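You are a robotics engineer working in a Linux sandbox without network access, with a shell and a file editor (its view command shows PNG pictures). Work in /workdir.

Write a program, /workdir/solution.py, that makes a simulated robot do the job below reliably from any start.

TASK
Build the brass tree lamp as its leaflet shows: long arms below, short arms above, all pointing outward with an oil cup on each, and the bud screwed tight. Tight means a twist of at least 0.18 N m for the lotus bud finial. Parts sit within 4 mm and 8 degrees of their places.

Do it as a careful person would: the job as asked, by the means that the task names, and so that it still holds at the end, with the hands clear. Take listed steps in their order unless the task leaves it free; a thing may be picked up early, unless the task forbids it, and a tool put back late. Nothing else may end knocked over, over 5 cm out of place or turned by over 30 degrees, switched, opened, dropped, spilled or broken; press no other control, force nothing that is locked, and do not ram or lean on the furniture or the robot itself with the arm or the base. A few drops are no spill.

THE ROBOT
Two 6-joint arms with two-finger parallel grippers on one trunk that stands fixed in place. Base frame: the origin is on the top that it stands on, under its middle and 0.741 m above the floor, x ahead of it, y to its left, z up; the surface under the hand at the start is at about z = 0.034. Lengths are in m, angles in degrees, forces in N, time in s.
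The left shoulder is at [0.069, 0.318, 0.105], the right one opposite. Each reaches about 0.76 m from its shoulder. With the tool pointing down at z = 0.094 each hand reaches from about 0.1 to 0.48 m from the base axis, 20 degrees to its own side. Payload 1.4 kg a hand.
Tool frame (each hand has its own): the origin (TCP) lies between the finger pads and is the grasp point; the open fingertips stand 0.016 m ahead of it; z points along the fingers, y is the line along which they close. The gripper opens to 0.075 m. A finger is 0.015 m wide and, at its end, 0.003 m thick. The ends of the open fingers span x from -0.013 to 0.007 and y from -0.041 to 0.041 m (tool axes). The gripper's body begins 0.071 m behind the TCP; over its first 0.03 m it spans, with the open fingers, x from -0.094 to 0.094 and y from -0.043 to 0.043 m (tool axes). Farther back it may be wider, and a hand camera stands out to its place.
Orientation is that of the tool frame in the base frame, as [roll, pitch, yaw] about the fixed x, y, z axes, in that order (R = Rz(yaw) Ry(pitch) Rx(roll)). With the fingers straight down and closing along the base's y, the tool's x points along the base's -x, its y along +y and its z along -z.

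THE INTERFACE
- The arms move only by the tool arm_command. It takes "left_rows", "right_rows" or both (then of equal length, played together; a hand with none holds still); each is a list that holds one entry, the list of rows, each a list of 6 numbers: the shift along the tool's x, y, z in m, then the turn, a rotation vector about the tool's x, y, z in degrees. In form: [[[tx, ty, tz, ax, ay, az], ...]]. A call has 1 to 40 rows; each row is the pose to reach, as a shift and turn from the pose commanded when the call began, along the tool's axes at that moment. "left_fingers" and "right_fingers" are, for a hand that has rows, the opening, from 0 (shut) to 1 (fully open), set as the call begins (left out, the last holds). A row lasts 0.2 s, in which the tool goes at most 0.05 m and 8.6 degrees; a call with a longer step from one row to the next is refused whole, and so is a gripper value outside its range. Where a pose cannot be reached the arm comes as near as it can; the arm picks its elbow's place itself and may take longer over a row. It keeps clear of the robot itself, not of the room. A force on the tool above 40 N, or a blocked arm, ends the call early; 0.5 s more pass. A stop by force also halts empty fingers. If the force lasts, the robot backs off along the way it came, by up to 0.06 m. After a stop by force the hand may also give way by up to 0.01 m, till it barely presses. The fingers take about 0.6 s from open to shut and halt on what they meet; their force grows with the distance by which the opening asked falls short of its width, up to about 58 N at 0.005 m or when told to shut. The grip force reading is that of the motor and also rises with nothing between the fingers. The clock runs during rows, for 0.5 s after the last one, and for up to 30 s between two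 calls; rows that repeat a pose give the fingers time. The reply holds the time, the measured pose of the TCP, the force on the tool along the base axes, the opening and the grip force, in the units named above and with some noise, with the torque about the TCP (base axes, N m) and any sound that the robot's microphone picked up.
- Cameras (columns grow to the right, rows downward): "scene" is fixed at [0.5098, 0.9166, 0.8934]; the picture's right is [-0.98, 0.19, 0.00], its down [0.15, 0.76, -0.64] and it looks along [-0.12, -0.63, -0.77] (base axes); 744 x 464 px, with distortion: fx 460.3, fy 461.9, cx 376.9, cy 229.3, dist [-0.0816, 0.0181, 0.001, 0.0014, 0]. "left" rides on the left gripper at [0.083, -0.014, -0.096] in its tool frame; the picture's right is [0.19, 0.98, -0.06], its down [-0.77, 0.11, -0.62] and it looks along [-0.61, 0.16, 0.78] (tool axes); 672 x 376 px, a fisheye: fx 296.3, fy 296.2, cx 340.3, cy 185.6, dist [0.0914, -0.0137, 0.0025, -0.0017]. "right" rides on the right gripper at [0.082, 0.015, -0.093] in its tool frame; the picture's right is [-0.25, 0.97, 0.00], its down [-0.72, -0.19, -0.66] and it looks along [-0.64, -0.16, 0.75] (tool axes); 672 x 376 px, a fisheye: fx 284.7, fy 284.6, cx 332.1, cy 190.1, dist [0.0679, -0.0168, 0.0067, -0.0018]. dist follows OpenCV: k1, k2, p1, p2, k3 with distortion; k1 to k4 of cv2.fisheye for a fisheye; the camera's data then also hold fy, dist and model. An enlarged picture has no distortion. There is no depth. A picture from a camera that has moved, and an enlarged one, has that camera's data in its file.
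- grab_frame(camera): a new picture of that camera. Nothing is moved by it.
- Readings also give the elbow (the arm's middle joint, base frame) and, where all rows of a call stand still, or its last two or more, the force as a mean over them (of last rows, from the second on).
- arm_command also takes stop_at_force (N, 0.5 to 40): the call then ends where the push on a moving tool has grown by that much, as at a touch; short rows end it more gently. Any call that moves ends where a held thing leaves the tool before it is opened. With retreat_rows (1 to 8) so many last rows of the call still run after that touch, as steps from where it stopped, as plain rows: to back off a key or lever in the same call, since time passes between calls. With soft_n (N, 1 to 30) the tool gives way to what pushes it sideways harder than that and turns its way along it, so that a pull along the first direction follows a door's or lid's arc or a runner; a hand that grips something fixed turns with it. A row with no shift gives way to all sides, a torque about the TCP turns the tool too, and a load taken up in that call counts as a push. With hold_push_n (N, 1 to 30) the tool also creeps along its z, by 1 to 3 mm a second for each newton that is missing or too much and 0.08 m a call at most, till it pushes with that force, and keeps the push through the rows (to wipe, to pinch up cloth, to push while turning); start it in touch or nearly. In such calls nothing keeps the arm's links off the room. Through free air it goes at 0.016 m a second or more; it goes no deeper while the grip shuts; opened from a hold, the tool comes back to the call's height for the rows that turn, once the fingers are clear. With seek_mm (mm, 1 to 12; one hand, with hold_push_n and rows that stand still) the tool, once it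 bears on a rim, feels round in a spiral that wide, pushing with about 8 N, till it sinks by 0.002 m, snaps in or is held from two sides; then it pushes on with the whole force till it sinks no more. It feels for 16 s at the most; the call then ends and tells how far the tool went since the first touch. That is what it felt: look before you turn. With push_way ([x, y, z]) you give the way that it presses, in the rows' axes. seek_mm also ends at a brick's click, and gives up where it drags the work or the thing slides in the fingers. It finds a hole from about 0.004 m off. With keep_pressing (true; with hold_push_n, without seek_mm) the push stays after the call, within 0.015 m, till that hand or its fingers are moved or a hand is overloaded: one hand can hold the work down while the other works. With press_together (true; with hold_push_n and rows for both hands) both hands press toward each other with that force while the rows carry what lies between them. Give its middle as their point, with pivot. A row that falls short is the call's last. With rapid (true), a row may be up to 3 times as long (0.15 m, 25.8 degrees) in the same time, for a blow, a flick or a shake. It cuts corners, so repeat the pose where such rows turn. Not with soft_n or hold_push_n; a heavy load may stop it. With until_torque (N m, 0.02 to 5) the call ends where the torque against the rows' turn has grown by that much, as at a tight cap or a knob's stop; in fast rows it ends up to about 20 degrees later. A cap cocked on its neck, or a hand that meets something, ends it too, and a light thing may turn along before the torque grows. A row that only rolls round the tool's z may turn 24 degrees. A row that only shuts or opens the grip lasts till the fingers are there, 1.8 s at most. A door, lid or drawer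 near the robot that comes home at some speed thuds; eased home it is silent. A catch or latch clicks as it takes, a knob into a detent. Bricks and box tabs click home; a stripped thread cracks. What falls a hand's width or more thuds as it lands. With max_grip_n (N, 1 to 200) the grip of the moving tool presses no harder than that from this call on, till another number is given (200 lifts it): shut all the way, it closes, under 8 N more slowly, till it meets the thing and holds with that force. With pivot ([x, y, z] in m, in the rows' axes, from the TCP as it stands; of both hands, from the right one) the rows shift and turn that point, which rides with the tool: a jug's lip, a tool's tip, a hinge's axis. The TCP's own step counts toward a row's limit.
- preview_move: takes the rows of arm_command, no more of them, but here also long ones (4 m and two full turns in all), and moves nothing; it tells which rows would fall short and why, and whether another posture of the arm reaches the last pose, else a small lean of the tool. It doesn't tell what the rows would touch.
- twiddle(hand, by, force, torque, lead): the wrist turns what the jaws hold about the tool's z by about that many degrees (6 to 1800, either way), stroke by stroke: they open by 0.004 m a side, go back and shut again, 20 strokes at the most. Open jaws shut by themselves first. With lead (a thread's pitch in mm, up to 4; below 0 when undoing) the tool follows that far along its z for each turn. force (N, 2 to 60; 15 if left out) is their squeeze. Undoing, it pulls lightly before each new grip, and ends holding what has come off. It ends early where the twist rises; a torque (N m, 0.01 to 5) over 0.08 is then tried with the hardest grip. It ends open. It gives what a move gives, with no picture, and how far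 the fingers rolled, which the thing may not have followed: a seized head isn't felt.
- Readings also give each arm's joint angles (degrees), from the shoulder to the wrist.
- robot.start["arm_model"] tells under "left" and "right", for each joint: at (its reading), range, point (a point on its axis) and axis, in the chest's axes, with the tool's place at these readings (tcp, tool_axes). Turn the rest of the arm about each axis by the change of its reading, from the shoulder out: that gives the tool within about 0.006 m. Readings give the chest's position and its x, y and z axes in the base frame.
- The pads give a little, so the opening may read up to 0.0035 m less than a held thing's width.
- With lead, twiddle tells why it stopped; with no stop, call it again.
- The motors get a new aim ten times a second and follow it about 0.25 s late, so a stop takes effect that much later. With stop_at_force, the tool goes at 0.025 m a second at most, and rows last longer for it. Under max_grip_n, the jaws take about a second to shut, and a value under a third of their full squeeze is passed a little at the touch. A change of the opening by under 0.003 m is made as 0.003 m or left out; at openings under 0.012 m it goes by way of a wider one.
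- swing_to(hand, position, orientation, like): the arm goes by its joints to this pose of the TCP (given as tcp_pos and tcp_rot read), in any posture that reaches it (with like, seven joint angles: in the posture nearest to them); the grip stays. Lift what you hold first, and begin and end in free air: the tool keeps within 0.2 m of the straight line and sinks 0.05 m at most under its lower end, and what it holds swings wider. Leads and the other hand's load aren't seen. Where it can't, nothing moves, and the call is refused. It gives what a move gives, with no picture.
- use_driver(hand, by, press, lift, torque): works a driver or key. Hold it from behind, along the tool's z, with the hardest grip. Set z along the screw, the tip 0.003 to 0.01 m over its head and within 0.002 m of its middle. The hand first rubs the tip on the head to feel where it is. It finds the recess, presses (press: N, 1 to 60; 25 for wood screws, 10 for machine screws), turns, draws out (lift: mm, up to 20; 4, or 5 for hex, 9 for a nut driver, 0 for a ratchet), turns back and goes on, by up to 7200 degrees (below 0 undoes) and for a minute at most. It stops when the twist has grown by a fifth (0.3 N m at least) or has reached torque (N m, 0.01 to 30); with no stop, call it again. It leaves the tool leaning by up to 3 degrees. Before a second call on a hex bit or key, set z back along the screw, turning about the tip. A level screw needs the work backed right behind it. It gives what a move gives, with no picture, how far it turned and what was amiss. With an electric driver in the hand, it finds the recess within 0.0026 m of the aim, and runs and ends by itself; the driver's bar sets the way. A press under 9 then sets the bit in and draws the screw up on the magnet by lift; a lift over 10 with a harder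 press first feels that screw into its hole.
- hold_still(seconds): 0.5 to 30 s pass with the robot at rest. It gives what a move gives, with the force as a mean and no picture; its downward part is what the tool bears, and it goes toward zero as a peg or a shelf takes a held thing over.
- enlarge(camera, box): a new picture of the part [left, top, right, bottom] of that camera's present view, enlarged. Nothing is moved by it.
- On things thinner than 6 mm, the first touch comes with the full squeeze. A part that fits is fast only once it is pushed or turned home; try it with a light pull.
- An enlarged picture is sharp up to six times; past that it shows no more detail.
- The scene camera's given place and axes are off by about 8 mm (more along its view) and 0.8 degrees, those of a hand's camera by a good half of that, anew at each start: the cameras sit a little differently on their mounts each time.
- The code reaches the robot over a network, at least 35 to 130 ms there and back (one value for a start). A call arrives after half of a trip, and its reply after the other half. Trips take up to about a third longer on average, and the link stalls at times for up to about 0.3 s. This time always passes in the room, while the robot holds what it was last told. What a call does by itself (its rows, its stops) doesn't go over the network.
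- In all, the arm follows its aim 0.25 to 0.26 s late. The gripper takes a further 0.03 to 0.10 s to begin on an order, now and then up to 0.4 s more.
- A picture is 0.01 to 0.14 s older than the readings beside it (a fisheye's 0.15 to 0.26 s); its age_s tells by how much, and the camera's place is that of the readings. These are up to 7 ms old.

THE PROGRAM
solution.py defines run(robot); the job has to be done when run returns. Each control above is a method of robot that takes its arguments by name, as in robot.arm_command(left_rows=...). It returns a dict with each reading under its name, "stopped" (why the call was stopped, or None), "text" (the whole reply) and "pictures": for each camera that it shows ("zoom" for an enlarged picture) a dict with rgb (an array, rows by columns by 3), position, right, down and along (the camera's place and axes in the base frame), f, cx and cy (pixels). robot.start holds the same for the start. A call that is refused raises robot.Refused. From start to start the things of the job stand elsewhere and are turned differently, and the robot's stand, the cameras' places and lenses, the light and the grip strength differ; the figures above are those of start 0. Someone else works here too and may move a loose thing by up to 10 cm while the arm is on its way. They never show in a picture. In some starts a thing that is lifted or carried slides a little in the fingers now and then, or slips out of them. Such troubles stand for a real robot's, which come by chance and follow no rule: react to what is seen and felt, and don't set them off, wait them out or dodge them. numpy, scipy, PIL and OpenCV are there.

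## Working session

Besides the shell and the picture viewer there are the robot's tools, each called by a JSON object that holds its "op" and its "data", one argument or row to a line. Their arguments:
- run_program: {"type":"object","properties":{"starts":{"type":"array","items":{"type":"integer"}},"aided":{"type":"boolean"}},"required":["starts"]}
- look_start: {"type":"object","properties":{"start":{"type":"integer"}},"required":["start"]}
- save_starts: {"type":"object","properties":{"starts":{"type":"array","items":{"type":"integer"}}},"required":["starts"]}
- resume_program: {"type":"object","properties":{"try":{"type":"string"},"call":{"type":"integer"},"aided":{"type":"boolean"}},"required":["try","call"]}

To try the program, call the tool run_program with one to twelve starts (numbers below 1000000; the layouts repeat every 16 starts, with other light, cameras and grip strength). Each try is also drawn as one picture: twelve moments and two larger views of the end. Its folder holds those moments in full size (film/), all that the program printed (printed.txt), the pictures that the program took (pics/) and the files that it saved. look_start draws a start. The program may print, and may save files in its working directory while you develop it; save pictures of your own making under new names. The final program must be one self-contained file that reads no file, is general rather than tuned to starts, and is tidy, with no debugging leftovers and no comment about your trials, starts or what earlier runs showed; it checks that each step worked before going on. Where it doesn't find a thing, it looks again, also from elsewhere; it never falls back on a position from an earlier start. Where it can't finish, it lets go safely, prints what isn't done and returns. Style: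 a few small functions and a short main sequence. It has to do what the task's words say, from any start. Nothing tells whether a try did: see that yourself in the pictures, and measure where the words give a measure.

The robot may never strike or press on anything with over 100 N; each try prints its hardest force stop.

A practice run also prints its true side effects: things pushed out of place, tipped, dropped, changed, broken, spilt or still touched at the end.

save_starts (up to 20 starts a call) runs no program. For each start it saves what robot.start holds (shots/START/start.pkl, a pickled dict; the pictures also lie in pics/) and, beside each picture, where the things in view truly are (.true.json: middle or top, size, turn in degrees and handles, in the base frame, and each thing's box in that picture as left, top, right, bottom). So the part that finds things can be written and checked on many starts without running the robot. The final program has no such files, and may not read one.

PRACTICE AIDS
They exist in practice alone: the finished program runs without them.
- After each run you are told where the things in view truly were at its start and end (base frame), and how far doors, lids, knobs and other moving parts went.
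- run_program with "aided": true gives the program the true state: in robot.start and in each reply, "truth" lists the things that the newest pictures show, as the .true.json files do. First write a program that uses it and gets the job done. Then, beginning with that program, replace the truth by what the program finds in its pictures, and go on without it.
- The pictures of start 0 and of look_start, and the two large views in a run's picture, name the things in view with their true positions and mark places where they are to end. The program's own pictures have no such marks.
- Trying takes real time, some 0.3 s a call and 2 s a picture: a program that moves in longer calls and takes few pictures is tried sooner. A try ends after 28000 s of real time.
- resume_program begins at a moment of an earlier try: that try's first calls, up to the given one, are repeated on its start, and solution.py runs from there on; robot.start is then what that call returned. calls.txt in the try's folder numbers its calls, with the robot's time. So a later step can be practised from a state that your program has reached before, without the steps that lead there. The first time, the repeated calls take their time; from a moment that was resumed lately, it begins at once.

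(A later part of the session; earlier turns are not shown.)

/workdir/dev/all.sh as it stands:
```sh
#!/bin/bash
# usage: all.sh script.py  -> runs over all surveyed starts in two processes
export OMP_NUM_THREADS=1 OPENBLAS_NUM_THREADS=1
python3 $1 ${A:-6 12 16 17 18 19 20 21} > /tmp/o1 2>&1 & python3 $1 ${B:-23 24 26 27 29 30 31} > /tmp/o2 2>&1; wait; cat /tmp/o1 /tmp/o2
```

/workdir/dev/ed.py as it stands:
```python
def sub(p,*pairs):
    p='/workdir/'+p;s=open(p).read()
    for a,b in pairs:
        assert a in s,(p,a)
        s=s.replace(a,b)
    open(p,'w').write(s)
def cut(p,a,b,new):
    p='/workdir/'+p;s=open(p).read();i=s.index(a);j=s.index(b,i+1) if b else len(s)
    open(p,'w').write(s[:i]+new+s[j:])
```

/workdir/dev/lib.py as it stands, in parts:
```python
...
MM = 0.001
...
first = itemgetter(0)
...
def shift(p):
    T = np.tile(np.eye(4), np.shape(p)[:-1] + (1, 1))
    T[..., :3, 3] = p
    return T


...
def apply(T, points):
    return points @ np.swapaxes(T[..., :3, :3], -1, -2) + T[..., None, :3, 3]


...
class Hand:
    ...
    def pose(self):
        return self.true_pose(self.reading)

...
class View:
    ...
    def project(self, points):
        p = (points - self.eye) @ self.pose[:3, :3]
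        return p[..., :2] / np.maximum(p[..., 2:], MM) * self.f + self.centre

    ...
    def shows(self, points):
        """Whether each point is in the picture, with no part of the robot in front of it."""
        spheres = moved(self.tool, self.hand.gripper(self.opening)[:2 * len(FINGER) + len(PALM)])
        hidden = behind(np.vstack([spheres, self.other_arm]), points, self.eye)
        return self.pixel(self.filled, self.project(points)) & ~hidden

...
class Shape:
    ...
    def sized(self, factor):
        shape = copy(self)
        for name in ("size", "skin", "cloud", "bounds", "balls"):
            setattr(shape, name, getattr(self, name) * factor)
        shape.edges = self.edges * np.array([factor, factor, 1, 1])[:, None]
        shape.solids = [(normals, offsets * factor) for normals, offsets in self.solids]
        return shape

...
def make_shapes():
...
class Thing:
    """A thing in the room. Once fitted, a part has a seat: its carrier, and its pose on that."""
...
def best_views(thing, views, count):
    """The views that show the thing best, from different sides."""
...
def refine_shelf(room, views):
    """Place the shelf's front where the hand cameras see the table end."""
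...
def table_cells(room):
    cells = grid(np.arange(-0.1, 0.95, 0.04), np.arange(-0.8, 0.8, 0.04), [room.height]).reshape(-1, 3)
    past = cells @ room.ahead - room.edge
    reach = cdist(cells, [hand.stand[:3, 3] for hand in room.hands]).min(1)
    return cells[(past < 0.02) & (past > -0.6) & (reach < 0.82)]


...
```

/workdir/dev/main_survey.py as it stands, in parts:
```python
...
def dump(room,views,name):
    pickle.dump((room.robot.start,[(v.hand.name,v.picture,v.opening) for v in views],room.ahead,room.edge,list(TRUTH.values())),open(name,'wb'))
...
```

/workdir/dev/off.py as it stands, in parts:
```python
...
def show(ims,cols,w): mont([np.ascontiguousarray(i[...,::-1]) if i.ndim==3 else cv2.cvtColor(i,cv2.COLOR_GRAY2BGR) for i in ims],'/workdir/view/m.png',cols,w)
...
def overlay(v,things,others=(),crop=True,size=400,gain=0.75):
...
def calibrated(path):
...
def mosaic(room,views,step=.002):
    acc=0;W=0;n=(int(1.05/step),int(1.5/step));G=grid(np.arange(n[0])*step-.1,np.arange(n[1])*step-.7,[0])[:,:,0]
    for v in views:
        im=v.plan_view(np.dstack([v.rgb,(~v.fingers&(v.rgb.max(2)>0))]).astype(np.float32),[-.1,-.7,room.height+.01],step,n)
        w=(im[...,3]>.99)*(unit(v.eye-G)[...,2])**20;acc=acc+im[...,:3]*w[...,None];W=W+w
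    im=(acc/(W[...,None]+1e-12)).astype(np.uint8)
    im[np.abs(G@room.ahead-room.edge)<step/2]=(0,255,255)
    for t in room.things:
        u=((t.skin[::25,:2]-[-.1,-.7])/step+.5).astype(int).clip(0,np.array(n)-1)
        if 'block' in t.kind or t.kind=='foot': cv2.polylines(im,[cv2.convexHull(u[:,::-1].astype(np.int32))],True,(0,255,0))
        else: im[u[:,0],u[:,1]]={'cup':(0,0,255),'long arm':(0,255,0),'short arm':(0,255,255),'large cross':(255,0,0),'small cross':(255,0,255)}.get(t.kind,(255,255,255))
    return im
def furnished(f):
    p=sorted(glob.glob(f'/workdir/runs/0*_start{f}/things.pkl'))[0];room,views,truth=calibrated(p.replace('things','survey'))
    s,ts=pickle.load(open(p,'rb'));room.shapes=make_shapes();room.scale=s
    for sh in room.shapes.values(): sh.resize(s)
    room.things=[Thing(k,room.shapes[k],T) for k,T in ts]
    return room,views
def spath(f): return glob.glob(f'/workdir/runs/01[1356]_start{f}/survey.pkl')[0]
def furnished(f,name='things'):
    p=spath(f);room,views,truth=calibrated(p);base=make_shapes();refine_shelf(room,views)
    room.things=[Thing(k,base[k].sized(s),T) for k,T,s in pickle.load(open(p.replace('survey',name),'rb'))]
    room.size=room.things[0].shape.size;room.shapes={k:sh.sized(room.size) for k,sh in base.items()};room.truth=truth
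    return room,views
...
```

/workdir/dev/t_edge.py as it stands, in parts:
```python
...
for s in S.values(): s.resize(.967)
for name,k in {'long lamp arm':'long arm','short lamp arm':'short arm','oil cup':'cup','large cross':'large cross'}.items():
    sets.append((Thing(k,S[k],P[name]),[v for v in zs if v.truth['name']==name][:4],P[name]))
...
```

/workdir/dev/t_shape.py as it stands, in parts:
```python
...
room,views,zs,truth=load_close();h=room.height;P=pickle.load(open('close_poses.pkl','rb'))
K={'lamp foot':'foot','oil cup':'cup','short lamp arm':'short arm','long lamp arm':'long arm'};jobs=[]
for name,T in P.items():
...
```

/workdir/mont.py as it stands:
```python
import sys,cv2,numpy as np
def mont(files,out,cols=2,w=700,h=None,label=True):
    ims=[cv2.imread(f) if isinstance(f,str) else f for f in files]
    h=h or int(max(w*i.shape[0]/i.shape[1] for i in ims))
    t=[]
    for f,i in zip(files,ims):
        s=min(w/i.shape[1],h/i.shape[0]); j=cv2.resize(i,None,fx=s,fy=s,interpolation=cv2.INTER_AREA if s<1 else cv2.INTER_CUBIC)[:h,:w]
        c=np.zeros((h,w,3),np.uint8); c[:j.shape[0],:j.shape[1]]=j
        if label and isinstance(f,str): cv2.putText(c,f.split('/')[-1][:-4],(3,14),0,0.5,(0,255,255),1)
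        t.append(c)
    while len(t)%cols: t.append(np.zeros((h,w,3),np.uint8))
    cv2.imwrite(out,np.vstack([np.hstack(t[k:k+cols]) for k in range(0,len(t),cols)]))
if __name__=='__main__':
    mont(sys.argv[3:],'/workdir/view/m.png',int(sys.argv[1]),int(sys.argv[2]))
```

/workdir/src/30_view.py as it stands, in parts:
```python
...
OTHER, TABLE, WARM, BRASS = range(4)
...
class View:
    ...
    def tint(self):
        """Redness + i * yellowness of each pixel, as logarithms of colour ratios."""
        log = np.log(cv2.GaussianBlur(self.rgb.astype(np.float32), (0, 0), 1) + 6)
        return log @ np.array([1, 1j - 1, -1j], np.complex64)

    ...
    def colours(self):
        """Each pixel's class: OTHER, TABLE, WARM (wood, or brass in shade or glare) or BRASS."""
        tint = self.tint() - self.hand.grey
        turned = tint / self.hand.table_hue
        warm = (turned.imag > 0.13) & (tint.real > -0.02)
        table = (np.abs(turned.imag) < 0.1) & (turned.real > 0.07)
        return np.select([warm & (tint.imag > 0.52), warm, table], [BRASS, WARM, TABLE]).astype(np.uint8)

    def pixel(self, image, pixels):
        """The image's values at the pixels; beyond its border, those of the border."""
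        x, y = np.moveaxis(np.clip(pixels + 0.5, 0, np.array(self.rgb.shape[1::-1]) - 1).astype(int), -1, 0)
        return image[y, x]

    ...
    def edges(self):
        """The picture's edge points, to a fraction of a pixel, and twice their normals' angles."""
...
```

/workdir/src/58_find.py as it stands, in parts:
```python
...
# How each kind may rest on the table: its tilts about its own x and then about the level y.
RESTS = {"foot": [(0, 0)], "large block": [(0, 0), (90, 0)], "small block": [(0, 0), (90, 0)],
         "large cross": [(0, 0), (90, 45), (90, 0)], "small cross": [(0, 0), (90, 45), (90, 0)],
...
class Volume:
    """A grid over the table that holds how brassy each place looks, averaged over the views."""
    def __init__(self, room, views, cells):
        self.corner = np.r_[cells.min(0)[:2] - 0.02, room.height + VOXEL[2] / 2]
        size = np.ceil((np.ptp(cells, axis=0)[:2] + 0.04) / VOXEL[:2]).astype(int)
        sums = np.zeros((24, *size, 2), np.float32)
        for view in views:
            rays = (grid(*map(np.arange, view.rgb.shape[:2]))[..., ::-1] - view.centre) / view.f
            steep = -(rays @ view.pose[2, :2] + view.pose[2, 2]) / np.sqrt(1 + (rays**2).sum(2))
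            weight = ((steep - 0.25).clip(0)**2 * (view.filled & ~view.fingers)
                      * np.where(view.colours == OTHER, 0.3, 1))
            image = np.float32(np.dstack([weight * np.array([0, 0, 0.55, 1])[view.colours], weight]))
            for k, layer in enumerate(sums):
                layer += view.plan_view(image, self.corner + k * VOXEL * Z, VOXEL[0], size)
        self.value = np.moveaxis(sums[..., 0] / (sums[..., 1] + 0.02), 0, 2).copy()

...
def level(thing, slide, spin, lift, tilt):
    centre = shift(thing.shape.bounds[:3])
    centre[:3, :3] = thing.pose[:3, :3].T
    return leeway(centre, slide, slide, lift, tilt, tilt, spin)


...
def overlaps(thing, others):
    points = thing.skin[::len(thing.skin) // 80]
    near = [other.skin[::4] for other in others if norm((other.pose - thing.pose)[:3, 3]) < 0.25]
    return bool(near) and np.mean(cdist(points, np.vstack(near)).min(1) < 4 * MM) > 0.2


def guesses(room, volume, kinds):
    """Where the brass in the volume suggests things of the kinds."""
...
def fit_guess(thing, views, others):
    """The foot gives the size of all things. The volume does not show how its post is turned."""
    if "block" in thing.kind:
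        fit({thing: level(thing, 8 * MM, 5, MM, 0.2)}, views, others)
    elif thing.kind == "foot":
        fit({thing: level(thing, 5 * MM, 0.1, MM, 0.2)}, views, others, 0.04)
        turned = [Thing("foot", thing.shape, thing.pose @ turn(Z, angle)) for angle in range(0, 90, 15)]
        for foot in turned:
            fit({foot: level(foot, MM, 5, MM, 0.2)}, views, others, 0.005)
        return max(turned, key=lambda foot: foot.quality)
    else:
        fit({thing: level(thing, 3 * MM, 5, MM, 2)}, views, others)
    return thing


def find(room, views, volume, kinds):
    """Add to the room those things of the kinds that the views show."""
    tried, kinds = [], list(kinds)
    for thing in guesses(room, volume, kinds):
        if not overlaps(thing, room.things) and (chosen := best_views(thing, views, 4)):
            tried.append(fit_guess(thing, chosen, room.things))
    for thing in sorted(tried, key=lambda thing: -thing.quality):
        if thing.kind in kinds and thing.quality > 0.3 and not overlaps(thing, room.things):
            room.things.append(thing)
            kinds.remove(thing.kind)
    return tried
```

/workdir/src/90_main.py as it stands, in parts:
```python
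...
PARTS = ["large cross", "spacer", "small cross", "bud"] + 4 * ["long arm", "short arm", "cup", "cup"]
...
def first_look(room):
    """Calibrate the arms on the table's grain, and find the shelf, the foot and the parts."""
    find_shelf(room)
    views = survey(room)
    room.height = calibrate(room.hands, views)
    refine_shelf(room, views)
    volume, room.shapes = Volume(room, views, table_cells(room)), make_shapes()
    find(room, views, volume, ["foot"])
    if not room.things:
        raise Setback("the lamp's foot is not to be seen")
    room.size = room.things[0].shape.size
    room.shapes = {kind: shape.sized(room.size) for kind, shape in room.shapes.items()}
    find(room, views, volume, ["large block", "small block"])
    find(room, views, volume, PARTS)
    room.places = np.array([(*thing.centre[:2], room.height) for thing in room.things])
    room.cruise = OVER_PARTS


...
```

```bash
cd /workdir/dev && cat > b.py <<'EOF'
from off import *
N={'lamp foot':'foot','long lamp arm':'long arm','short lamp arm':'short arm','oil cup':'cup'}
ims=[]
for f in sys.argv[1:]:
    room,views=furnished(f)
    for t in room.truth[1:]:
        k=N.get(t['name'],t['name']);c=np.array(t['centre'])
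        d=min([norm((x.centre-c)[:2]) for x in room.things if x.kind==k]+[9])
        if d>.025 or (f,k) in [('29','large cross'),('29','small cross')]:
            errs=[(x.centre-u['centre']) for x in room.things for u in room.truth if x.kind=='cup' and u['name']=='oil cup' and norm(x.centre-u['centre'])<.02]
            c=c+np.mean(errs,0)
            print(f,k,t['centre'],t['yaw'],t['tilt'],t['size'],'r',[norm((h.stand[:3,3]-c)[:2]).round(2) for h in room.hands])
            th=Thing('cup',room.shapes['cup'],shift(c-.015*Z));vs=best_views(th,views,4);print('  views',[(v.hand.name[0],norm(v.eye-c).round(2)) for v in vs])
            vs=vs or sorted(views,key=lambda v:norm(v.eye-c)-v.shows(c[None])[0])
            for v in (vs*2)[:2]:
                u=v.project(c);h=int(.07*v.f/((c-v.eye)@v.pose[:3,2]))
                im=cv2.resize(cv2.getRectSubPix(v.rgb,(2*h,2*h),tuple(map(float,u))),(220,220),interpolation=cv2.INTER_CUBIC);im=(255*(im/255.)**.7).astype(np.uint8);cv2.putText(im,f+k,(2,12),0,.45,(255,255,0));ims.append(im)
show(ims,6,220)
EOF
python3 b.py 16 17 19 20 21 24 29 30 31
```

```text
16 small cross [0.526, -0.016, 0.009] 84.0 0 [0.047, 0.047, 0.021] r [np.float64(0.56), np.float64(0.55)]
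  views [('r', np.float64(0.47)), ('l', np.float64(0.49)), ('l', np.float64(0.49)), ('r', np.float64(0.61))]
17 long arm [0.748, 0.281, 0.024] 141.0 6 [0.108, 0.022, 0.064] r [np.float64(0.69), np.float64(0.9)]
  views [('l', np.float64(0.43)), ('l', np.float64(0.62)), ('r', np.float64(0.6)), ('l', np.float64(0.64))]
17 cup [0.66, 0.505, 0.008] 101.0 0 [0.043, 0.041, 0.033] r [np.float64(0.63), np.float64(1.0)]
  views [('l', np.float64(0.53)), ('r', np.float64(0.63)), ('r', np.float64(0.78)), ('l', np.float64(0.5))]
19 large cross [0.605, 0.138, 0.008] -127.0 0 [0.051, 0.051, 0.021] r [np.float64(0.57), np.float64(0.7)]
  views [('l', np.float64(0.46)), ('r', np.float64(0.49)), ('l', np.float64(0.52)), ('r', np.float64(0.7))]
20 short arm [0.443, -0.125, 0.028] 3.0 2 [0.075, 0.023, 0.066] r [np.float64(0.57), np.float64(0.42)]
  views [('l', np.float64(0.39)), ('r', np.float64(0.44)), ('l', np.float64(0.55)), ('r', np.float64(0.44))]
24 long arm [0.643, 0.351, 0.026] -36.0 2 [0.105, 0.021, 0.062] r [np.float64(0.59), np.float64(0.88)]
  views [('r', np.float64(0.46)), ('l', np.float64(0.54)), ('l', np.float64(0.42)), ('r', np.float64(0.57))]
29 large cross [0.732, 0.472, 0.004] 21.0 0 [0.055, 0.055, 0.022] r [np.float64(0.69), np.float64(1.02)]
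  views [('l', np.float64(0.51)), ('r', np.float64(0.69)), ('l', np.float64(0.57)), ('l', np.float64(0.69))]
29 small cross [0.578, 0.548, 0.004] -149.0 0 [0.05, 0.05, 0.022] r [np.float64(0.57), np.float64(0.99)]
  views [('l', np.float64(0.47)), ('l', np.float64(0.47)), ('r', np.float64(0.71)), ('r', np.float64(0.66))]
30 large cross [0.15, 0.358, 0.002] -168.0 0 [0.057, 0.057, 0.023] r [np.float64(0.11), np.float64(0.67)]
  views [('l', np.float64(0.4)), ('l', np.float64(0.43)), ('r', np.float64(0.47)), ('r', np.float64(0.66))]
30 long arm [0.454, 0.407, 0.023] 175.0 1 [0.108, 0.022, 0.064] r [np.float64(0.41), np.float64(0.81)]
  views [('l', np.float64(0.44)), ('l', np.float64(0.46)), ('r', np.float64(0.59)), ('r', np.float64(0.51))]
31 long arm [0.641, 0.304, 0.03] 18.0 6 [0.11, 0.022, 0.065] r [np.float64(0.58), np.float64(0.84)]
  views [('l', np.float64(0.43)), ('l', np.float64(0.53)), ('l', np.float64(0.54)), ('r', np.float64(0.59))]
```

View /workdir/view/m.png

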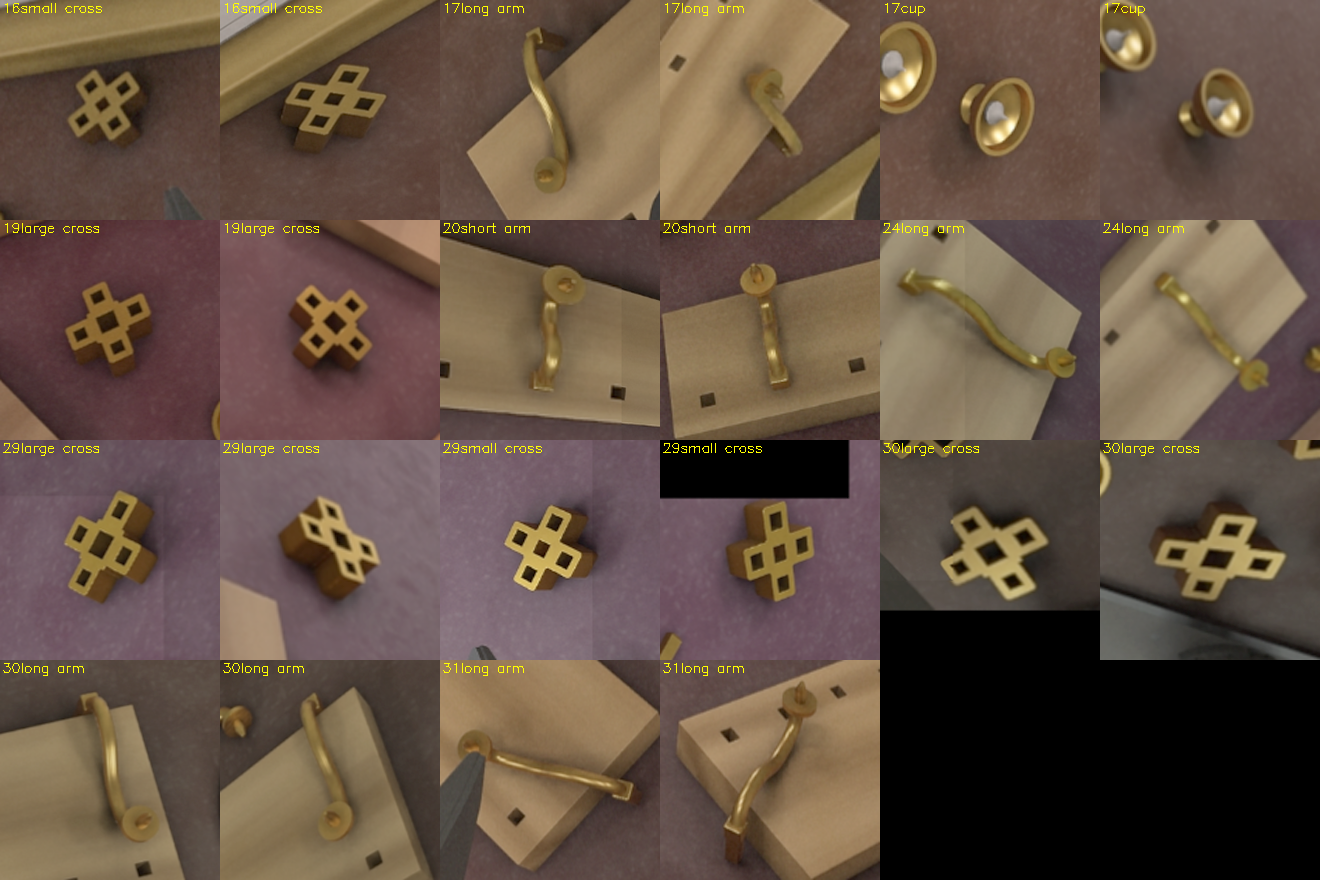

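```bash
cd /workdir/dev && python3 - <<'EOF'
from ed import *
sub('src/30_view.py',('''    def pixel(self, image''','''    def mask_wood(self, corners):
        """Count as table whatever is no yellower than the wooden block that it is seen against."""
        mask = np.zeros(self.colours.shape, np.uint8)
        cv2.fillConvexPoly(mask, cv2.convexHull(self.project(corners).clip(-9999, 9999).astype(np.int32)), 1)
        mask = (cv2.dilate(mask, np.ones((5, 5))) > 0) & (self.colours >= WARM)
        if mask.sum() > 3000:
            yellow = self.tint().imag[mask]
            self.colours[mask] = np.where(yellow > np.median(yellow) + 0.07, BRASS, TABLE)
            vars(self).pop("distance_maps", None)

    def pixel(self, image'''))
sub('src/58_find.py',('''        for view in views:
            rays = (grid''','''        for view, block in product(views, [thing for thing in room.things if "block" in thing.kind]):
            view.mask_wood(apply(block.pose, block.shape.edges[:, 0]))
        for view in views:
            rays = (grid'''),('level(thing, 3 * MM, 5, MM, 2)','level(thing, 3 * MM, 20 if "cross" in thing.kind else 5, MM, 2)'))
cut('src/58_find.py','def find(',None,'''def find(room, views, volume, kinds):
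    """Add to the room those things of the kinds that the views show, the clearest first."""
    kinds = list(kinds)
    for least in (0.6, 0.5, 0.4, 0.33):
        tried = [fit_guess(thing, chosen, room.things) for thing in guesses(room, volume, kinds)
                 if not overlaps(thing, room.things) and (chosen := best_views(thing, views, 4))]
        for thing in sorted(tried, key=lambda thing: -thing.quality):
            if thing.kind in kinds and thing.quality > least and not overlaps(thing, room.things):
                room.things.append(thing)
                kinds.remove(thing.kind)
''')
sub('src/90_main.py',('find(room, views, volume, PARTS)','find(room, views, Volume(room, views, table_cells(room)), PARTS)'))
EOF
cat > t_all.py <<'EOF'
from off import *
np.set_printoptions(precision=1)
for f in sys.argv[1:]:
    p=spath(f);t0=time.process_time()
    room,views,truth=calibrated(p);room.shapes=make_shapes()
    s=truth[0]['size'][2]/.184;refine_shelf(room,views)
    vol=Volume(room,views,table_cells(room))
    find(room,views,vol,['foot']);k=room.things[0].shape.size;room.shapes={n:sh.sized(k) for n,sh in room.shapes.items()}
    find(room,views,vol,['large block','small block'])
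    find(room,views,Volume(room,views,table_cells(room)),PARTS)
    K=PARTS+['large block','small block','foot']
    for t in room.things: K.remove(t.kind)
    print(f,'%.3f'%(k/s),K,' '.join(f'{t.kind}{t.quality:.2f}' for t in room.things if t.quality<.6),'%.0fs'%(time.process_time()-t0),'up',[round(t.quality,2) for t in room.things if 'arm' in t.kind and t.pose[2,2]>.9])
    pickle.dump([(t.kind,t.pose,t.shape.size) for t in room.things],open(p.replace('survey','things'),'wb'))
EOF
cd .. && python3 build.py lib && cd dev && time ./all.sh t_all.py
```

```text
6 0.996 []  44s up [np.float64(0.75)]
12 1.001 []  34s up []
16 1.002 [] long arm0.57 long arm0.50 39s up []
17 0.995 []  46s up [np.float64(0.81)]
18 1.001 []  48s up []
19 1.001 []  52s up []
20 1.002 []  41s up [np.float64(0.8)]
21 0.998 [] small cross0.52 44s up []
23 1.003 [] short arm0.60 long arm0.56 48s up []
24 1.003 [] large cross0.58 37s up [np.float64(0.79)]
26 1.002 []  39s up []
27 1.001 []  47s up [np.float64(0.82)]
29 0.998 []  50s up []
30 0.999 [] short arm0.59 large cross0.56 45s up [np.float64(0.73)]
31 1.002 [] large cross0.54 short arm0.35 47s up [np.float64(0.7)]
real	5m57.627s
user	10m56.125s
sys	0m6.990s
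```

```bash
cd /workdir/dev && cat mkcache.py && ./all.sh mkcache.py && cat > b.py <<'EOF'
from off import *
ims=[]
for f,k in (('31','short arm'),('16','long arm'),('21','small cross')):
    room,views=furnished(f)
    t=[t for t in room.things if t.kind==k][-1];print(t.centre,t.pose[2,2])
    ims+=[overlay(v,[t],room.things,size=300) for v in (best_views(t,views,4)*4)[:4]]
show(ims,4,300)
EOF
python3 b.py
```

```text
from off import *
for f in sys.argv[1:]:
    room,views=furnished(f)
    pickle.dump(dict(height=room.height,ahead=room.ahead,edge=room.edge,size=room.size,things=[(t.kind,t.pose) for t in room.things],hands=[(h.errors,h.grey,h.table_hue) for h in room.hands],start={k:(v if k!='pictures' else v) for k,v in room.robot.start.items()}),open(f'/workdir/cache/{f}.pkl','wb'))
[ 0.28 -0.04  0.01] 0.02886868893034743
[0.63 0.57 0.01] 0.04486895928880604
[0.08 0.17 0.01] 0.9991837293234862
```

View /workdir/view/m.png

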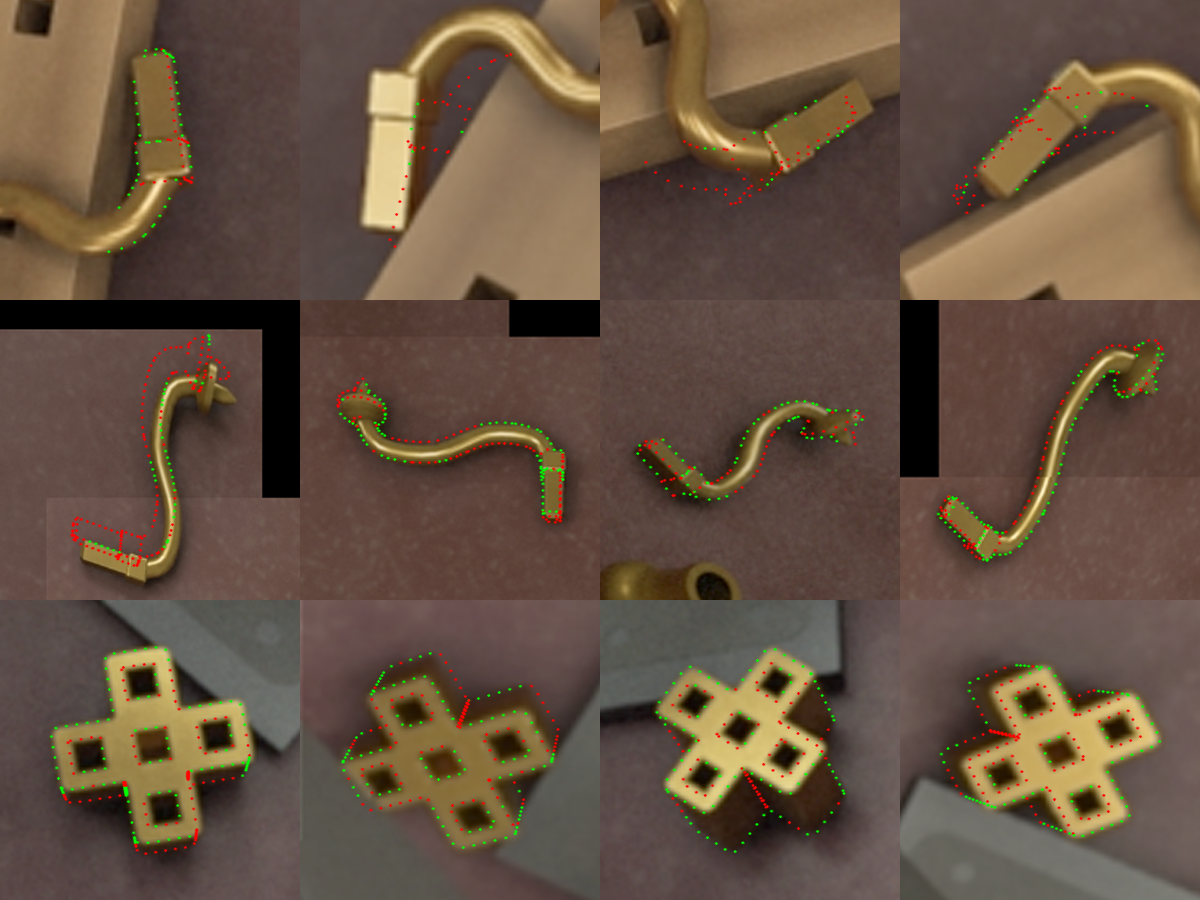

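```bash
cd /workdir; wc -l src/*
```

```text
   78 src/10_geometry.py
  277 src/20_arm.py
  154 src/30_view.py
  107 src/40_calibrate.py
  143 src/50_shapes.py
  129 src/55_fit.py
  136 src/58_find.py
  133 src/60_room.py
   83 src/70_survey.py
   57 src/75_sight.py
  159 src/80_plan.py
  163 src/85_handle.py
   91 src/87_clear.py
   72 src/88_screw.py
  141 src/90_main.py
 1923 total
```

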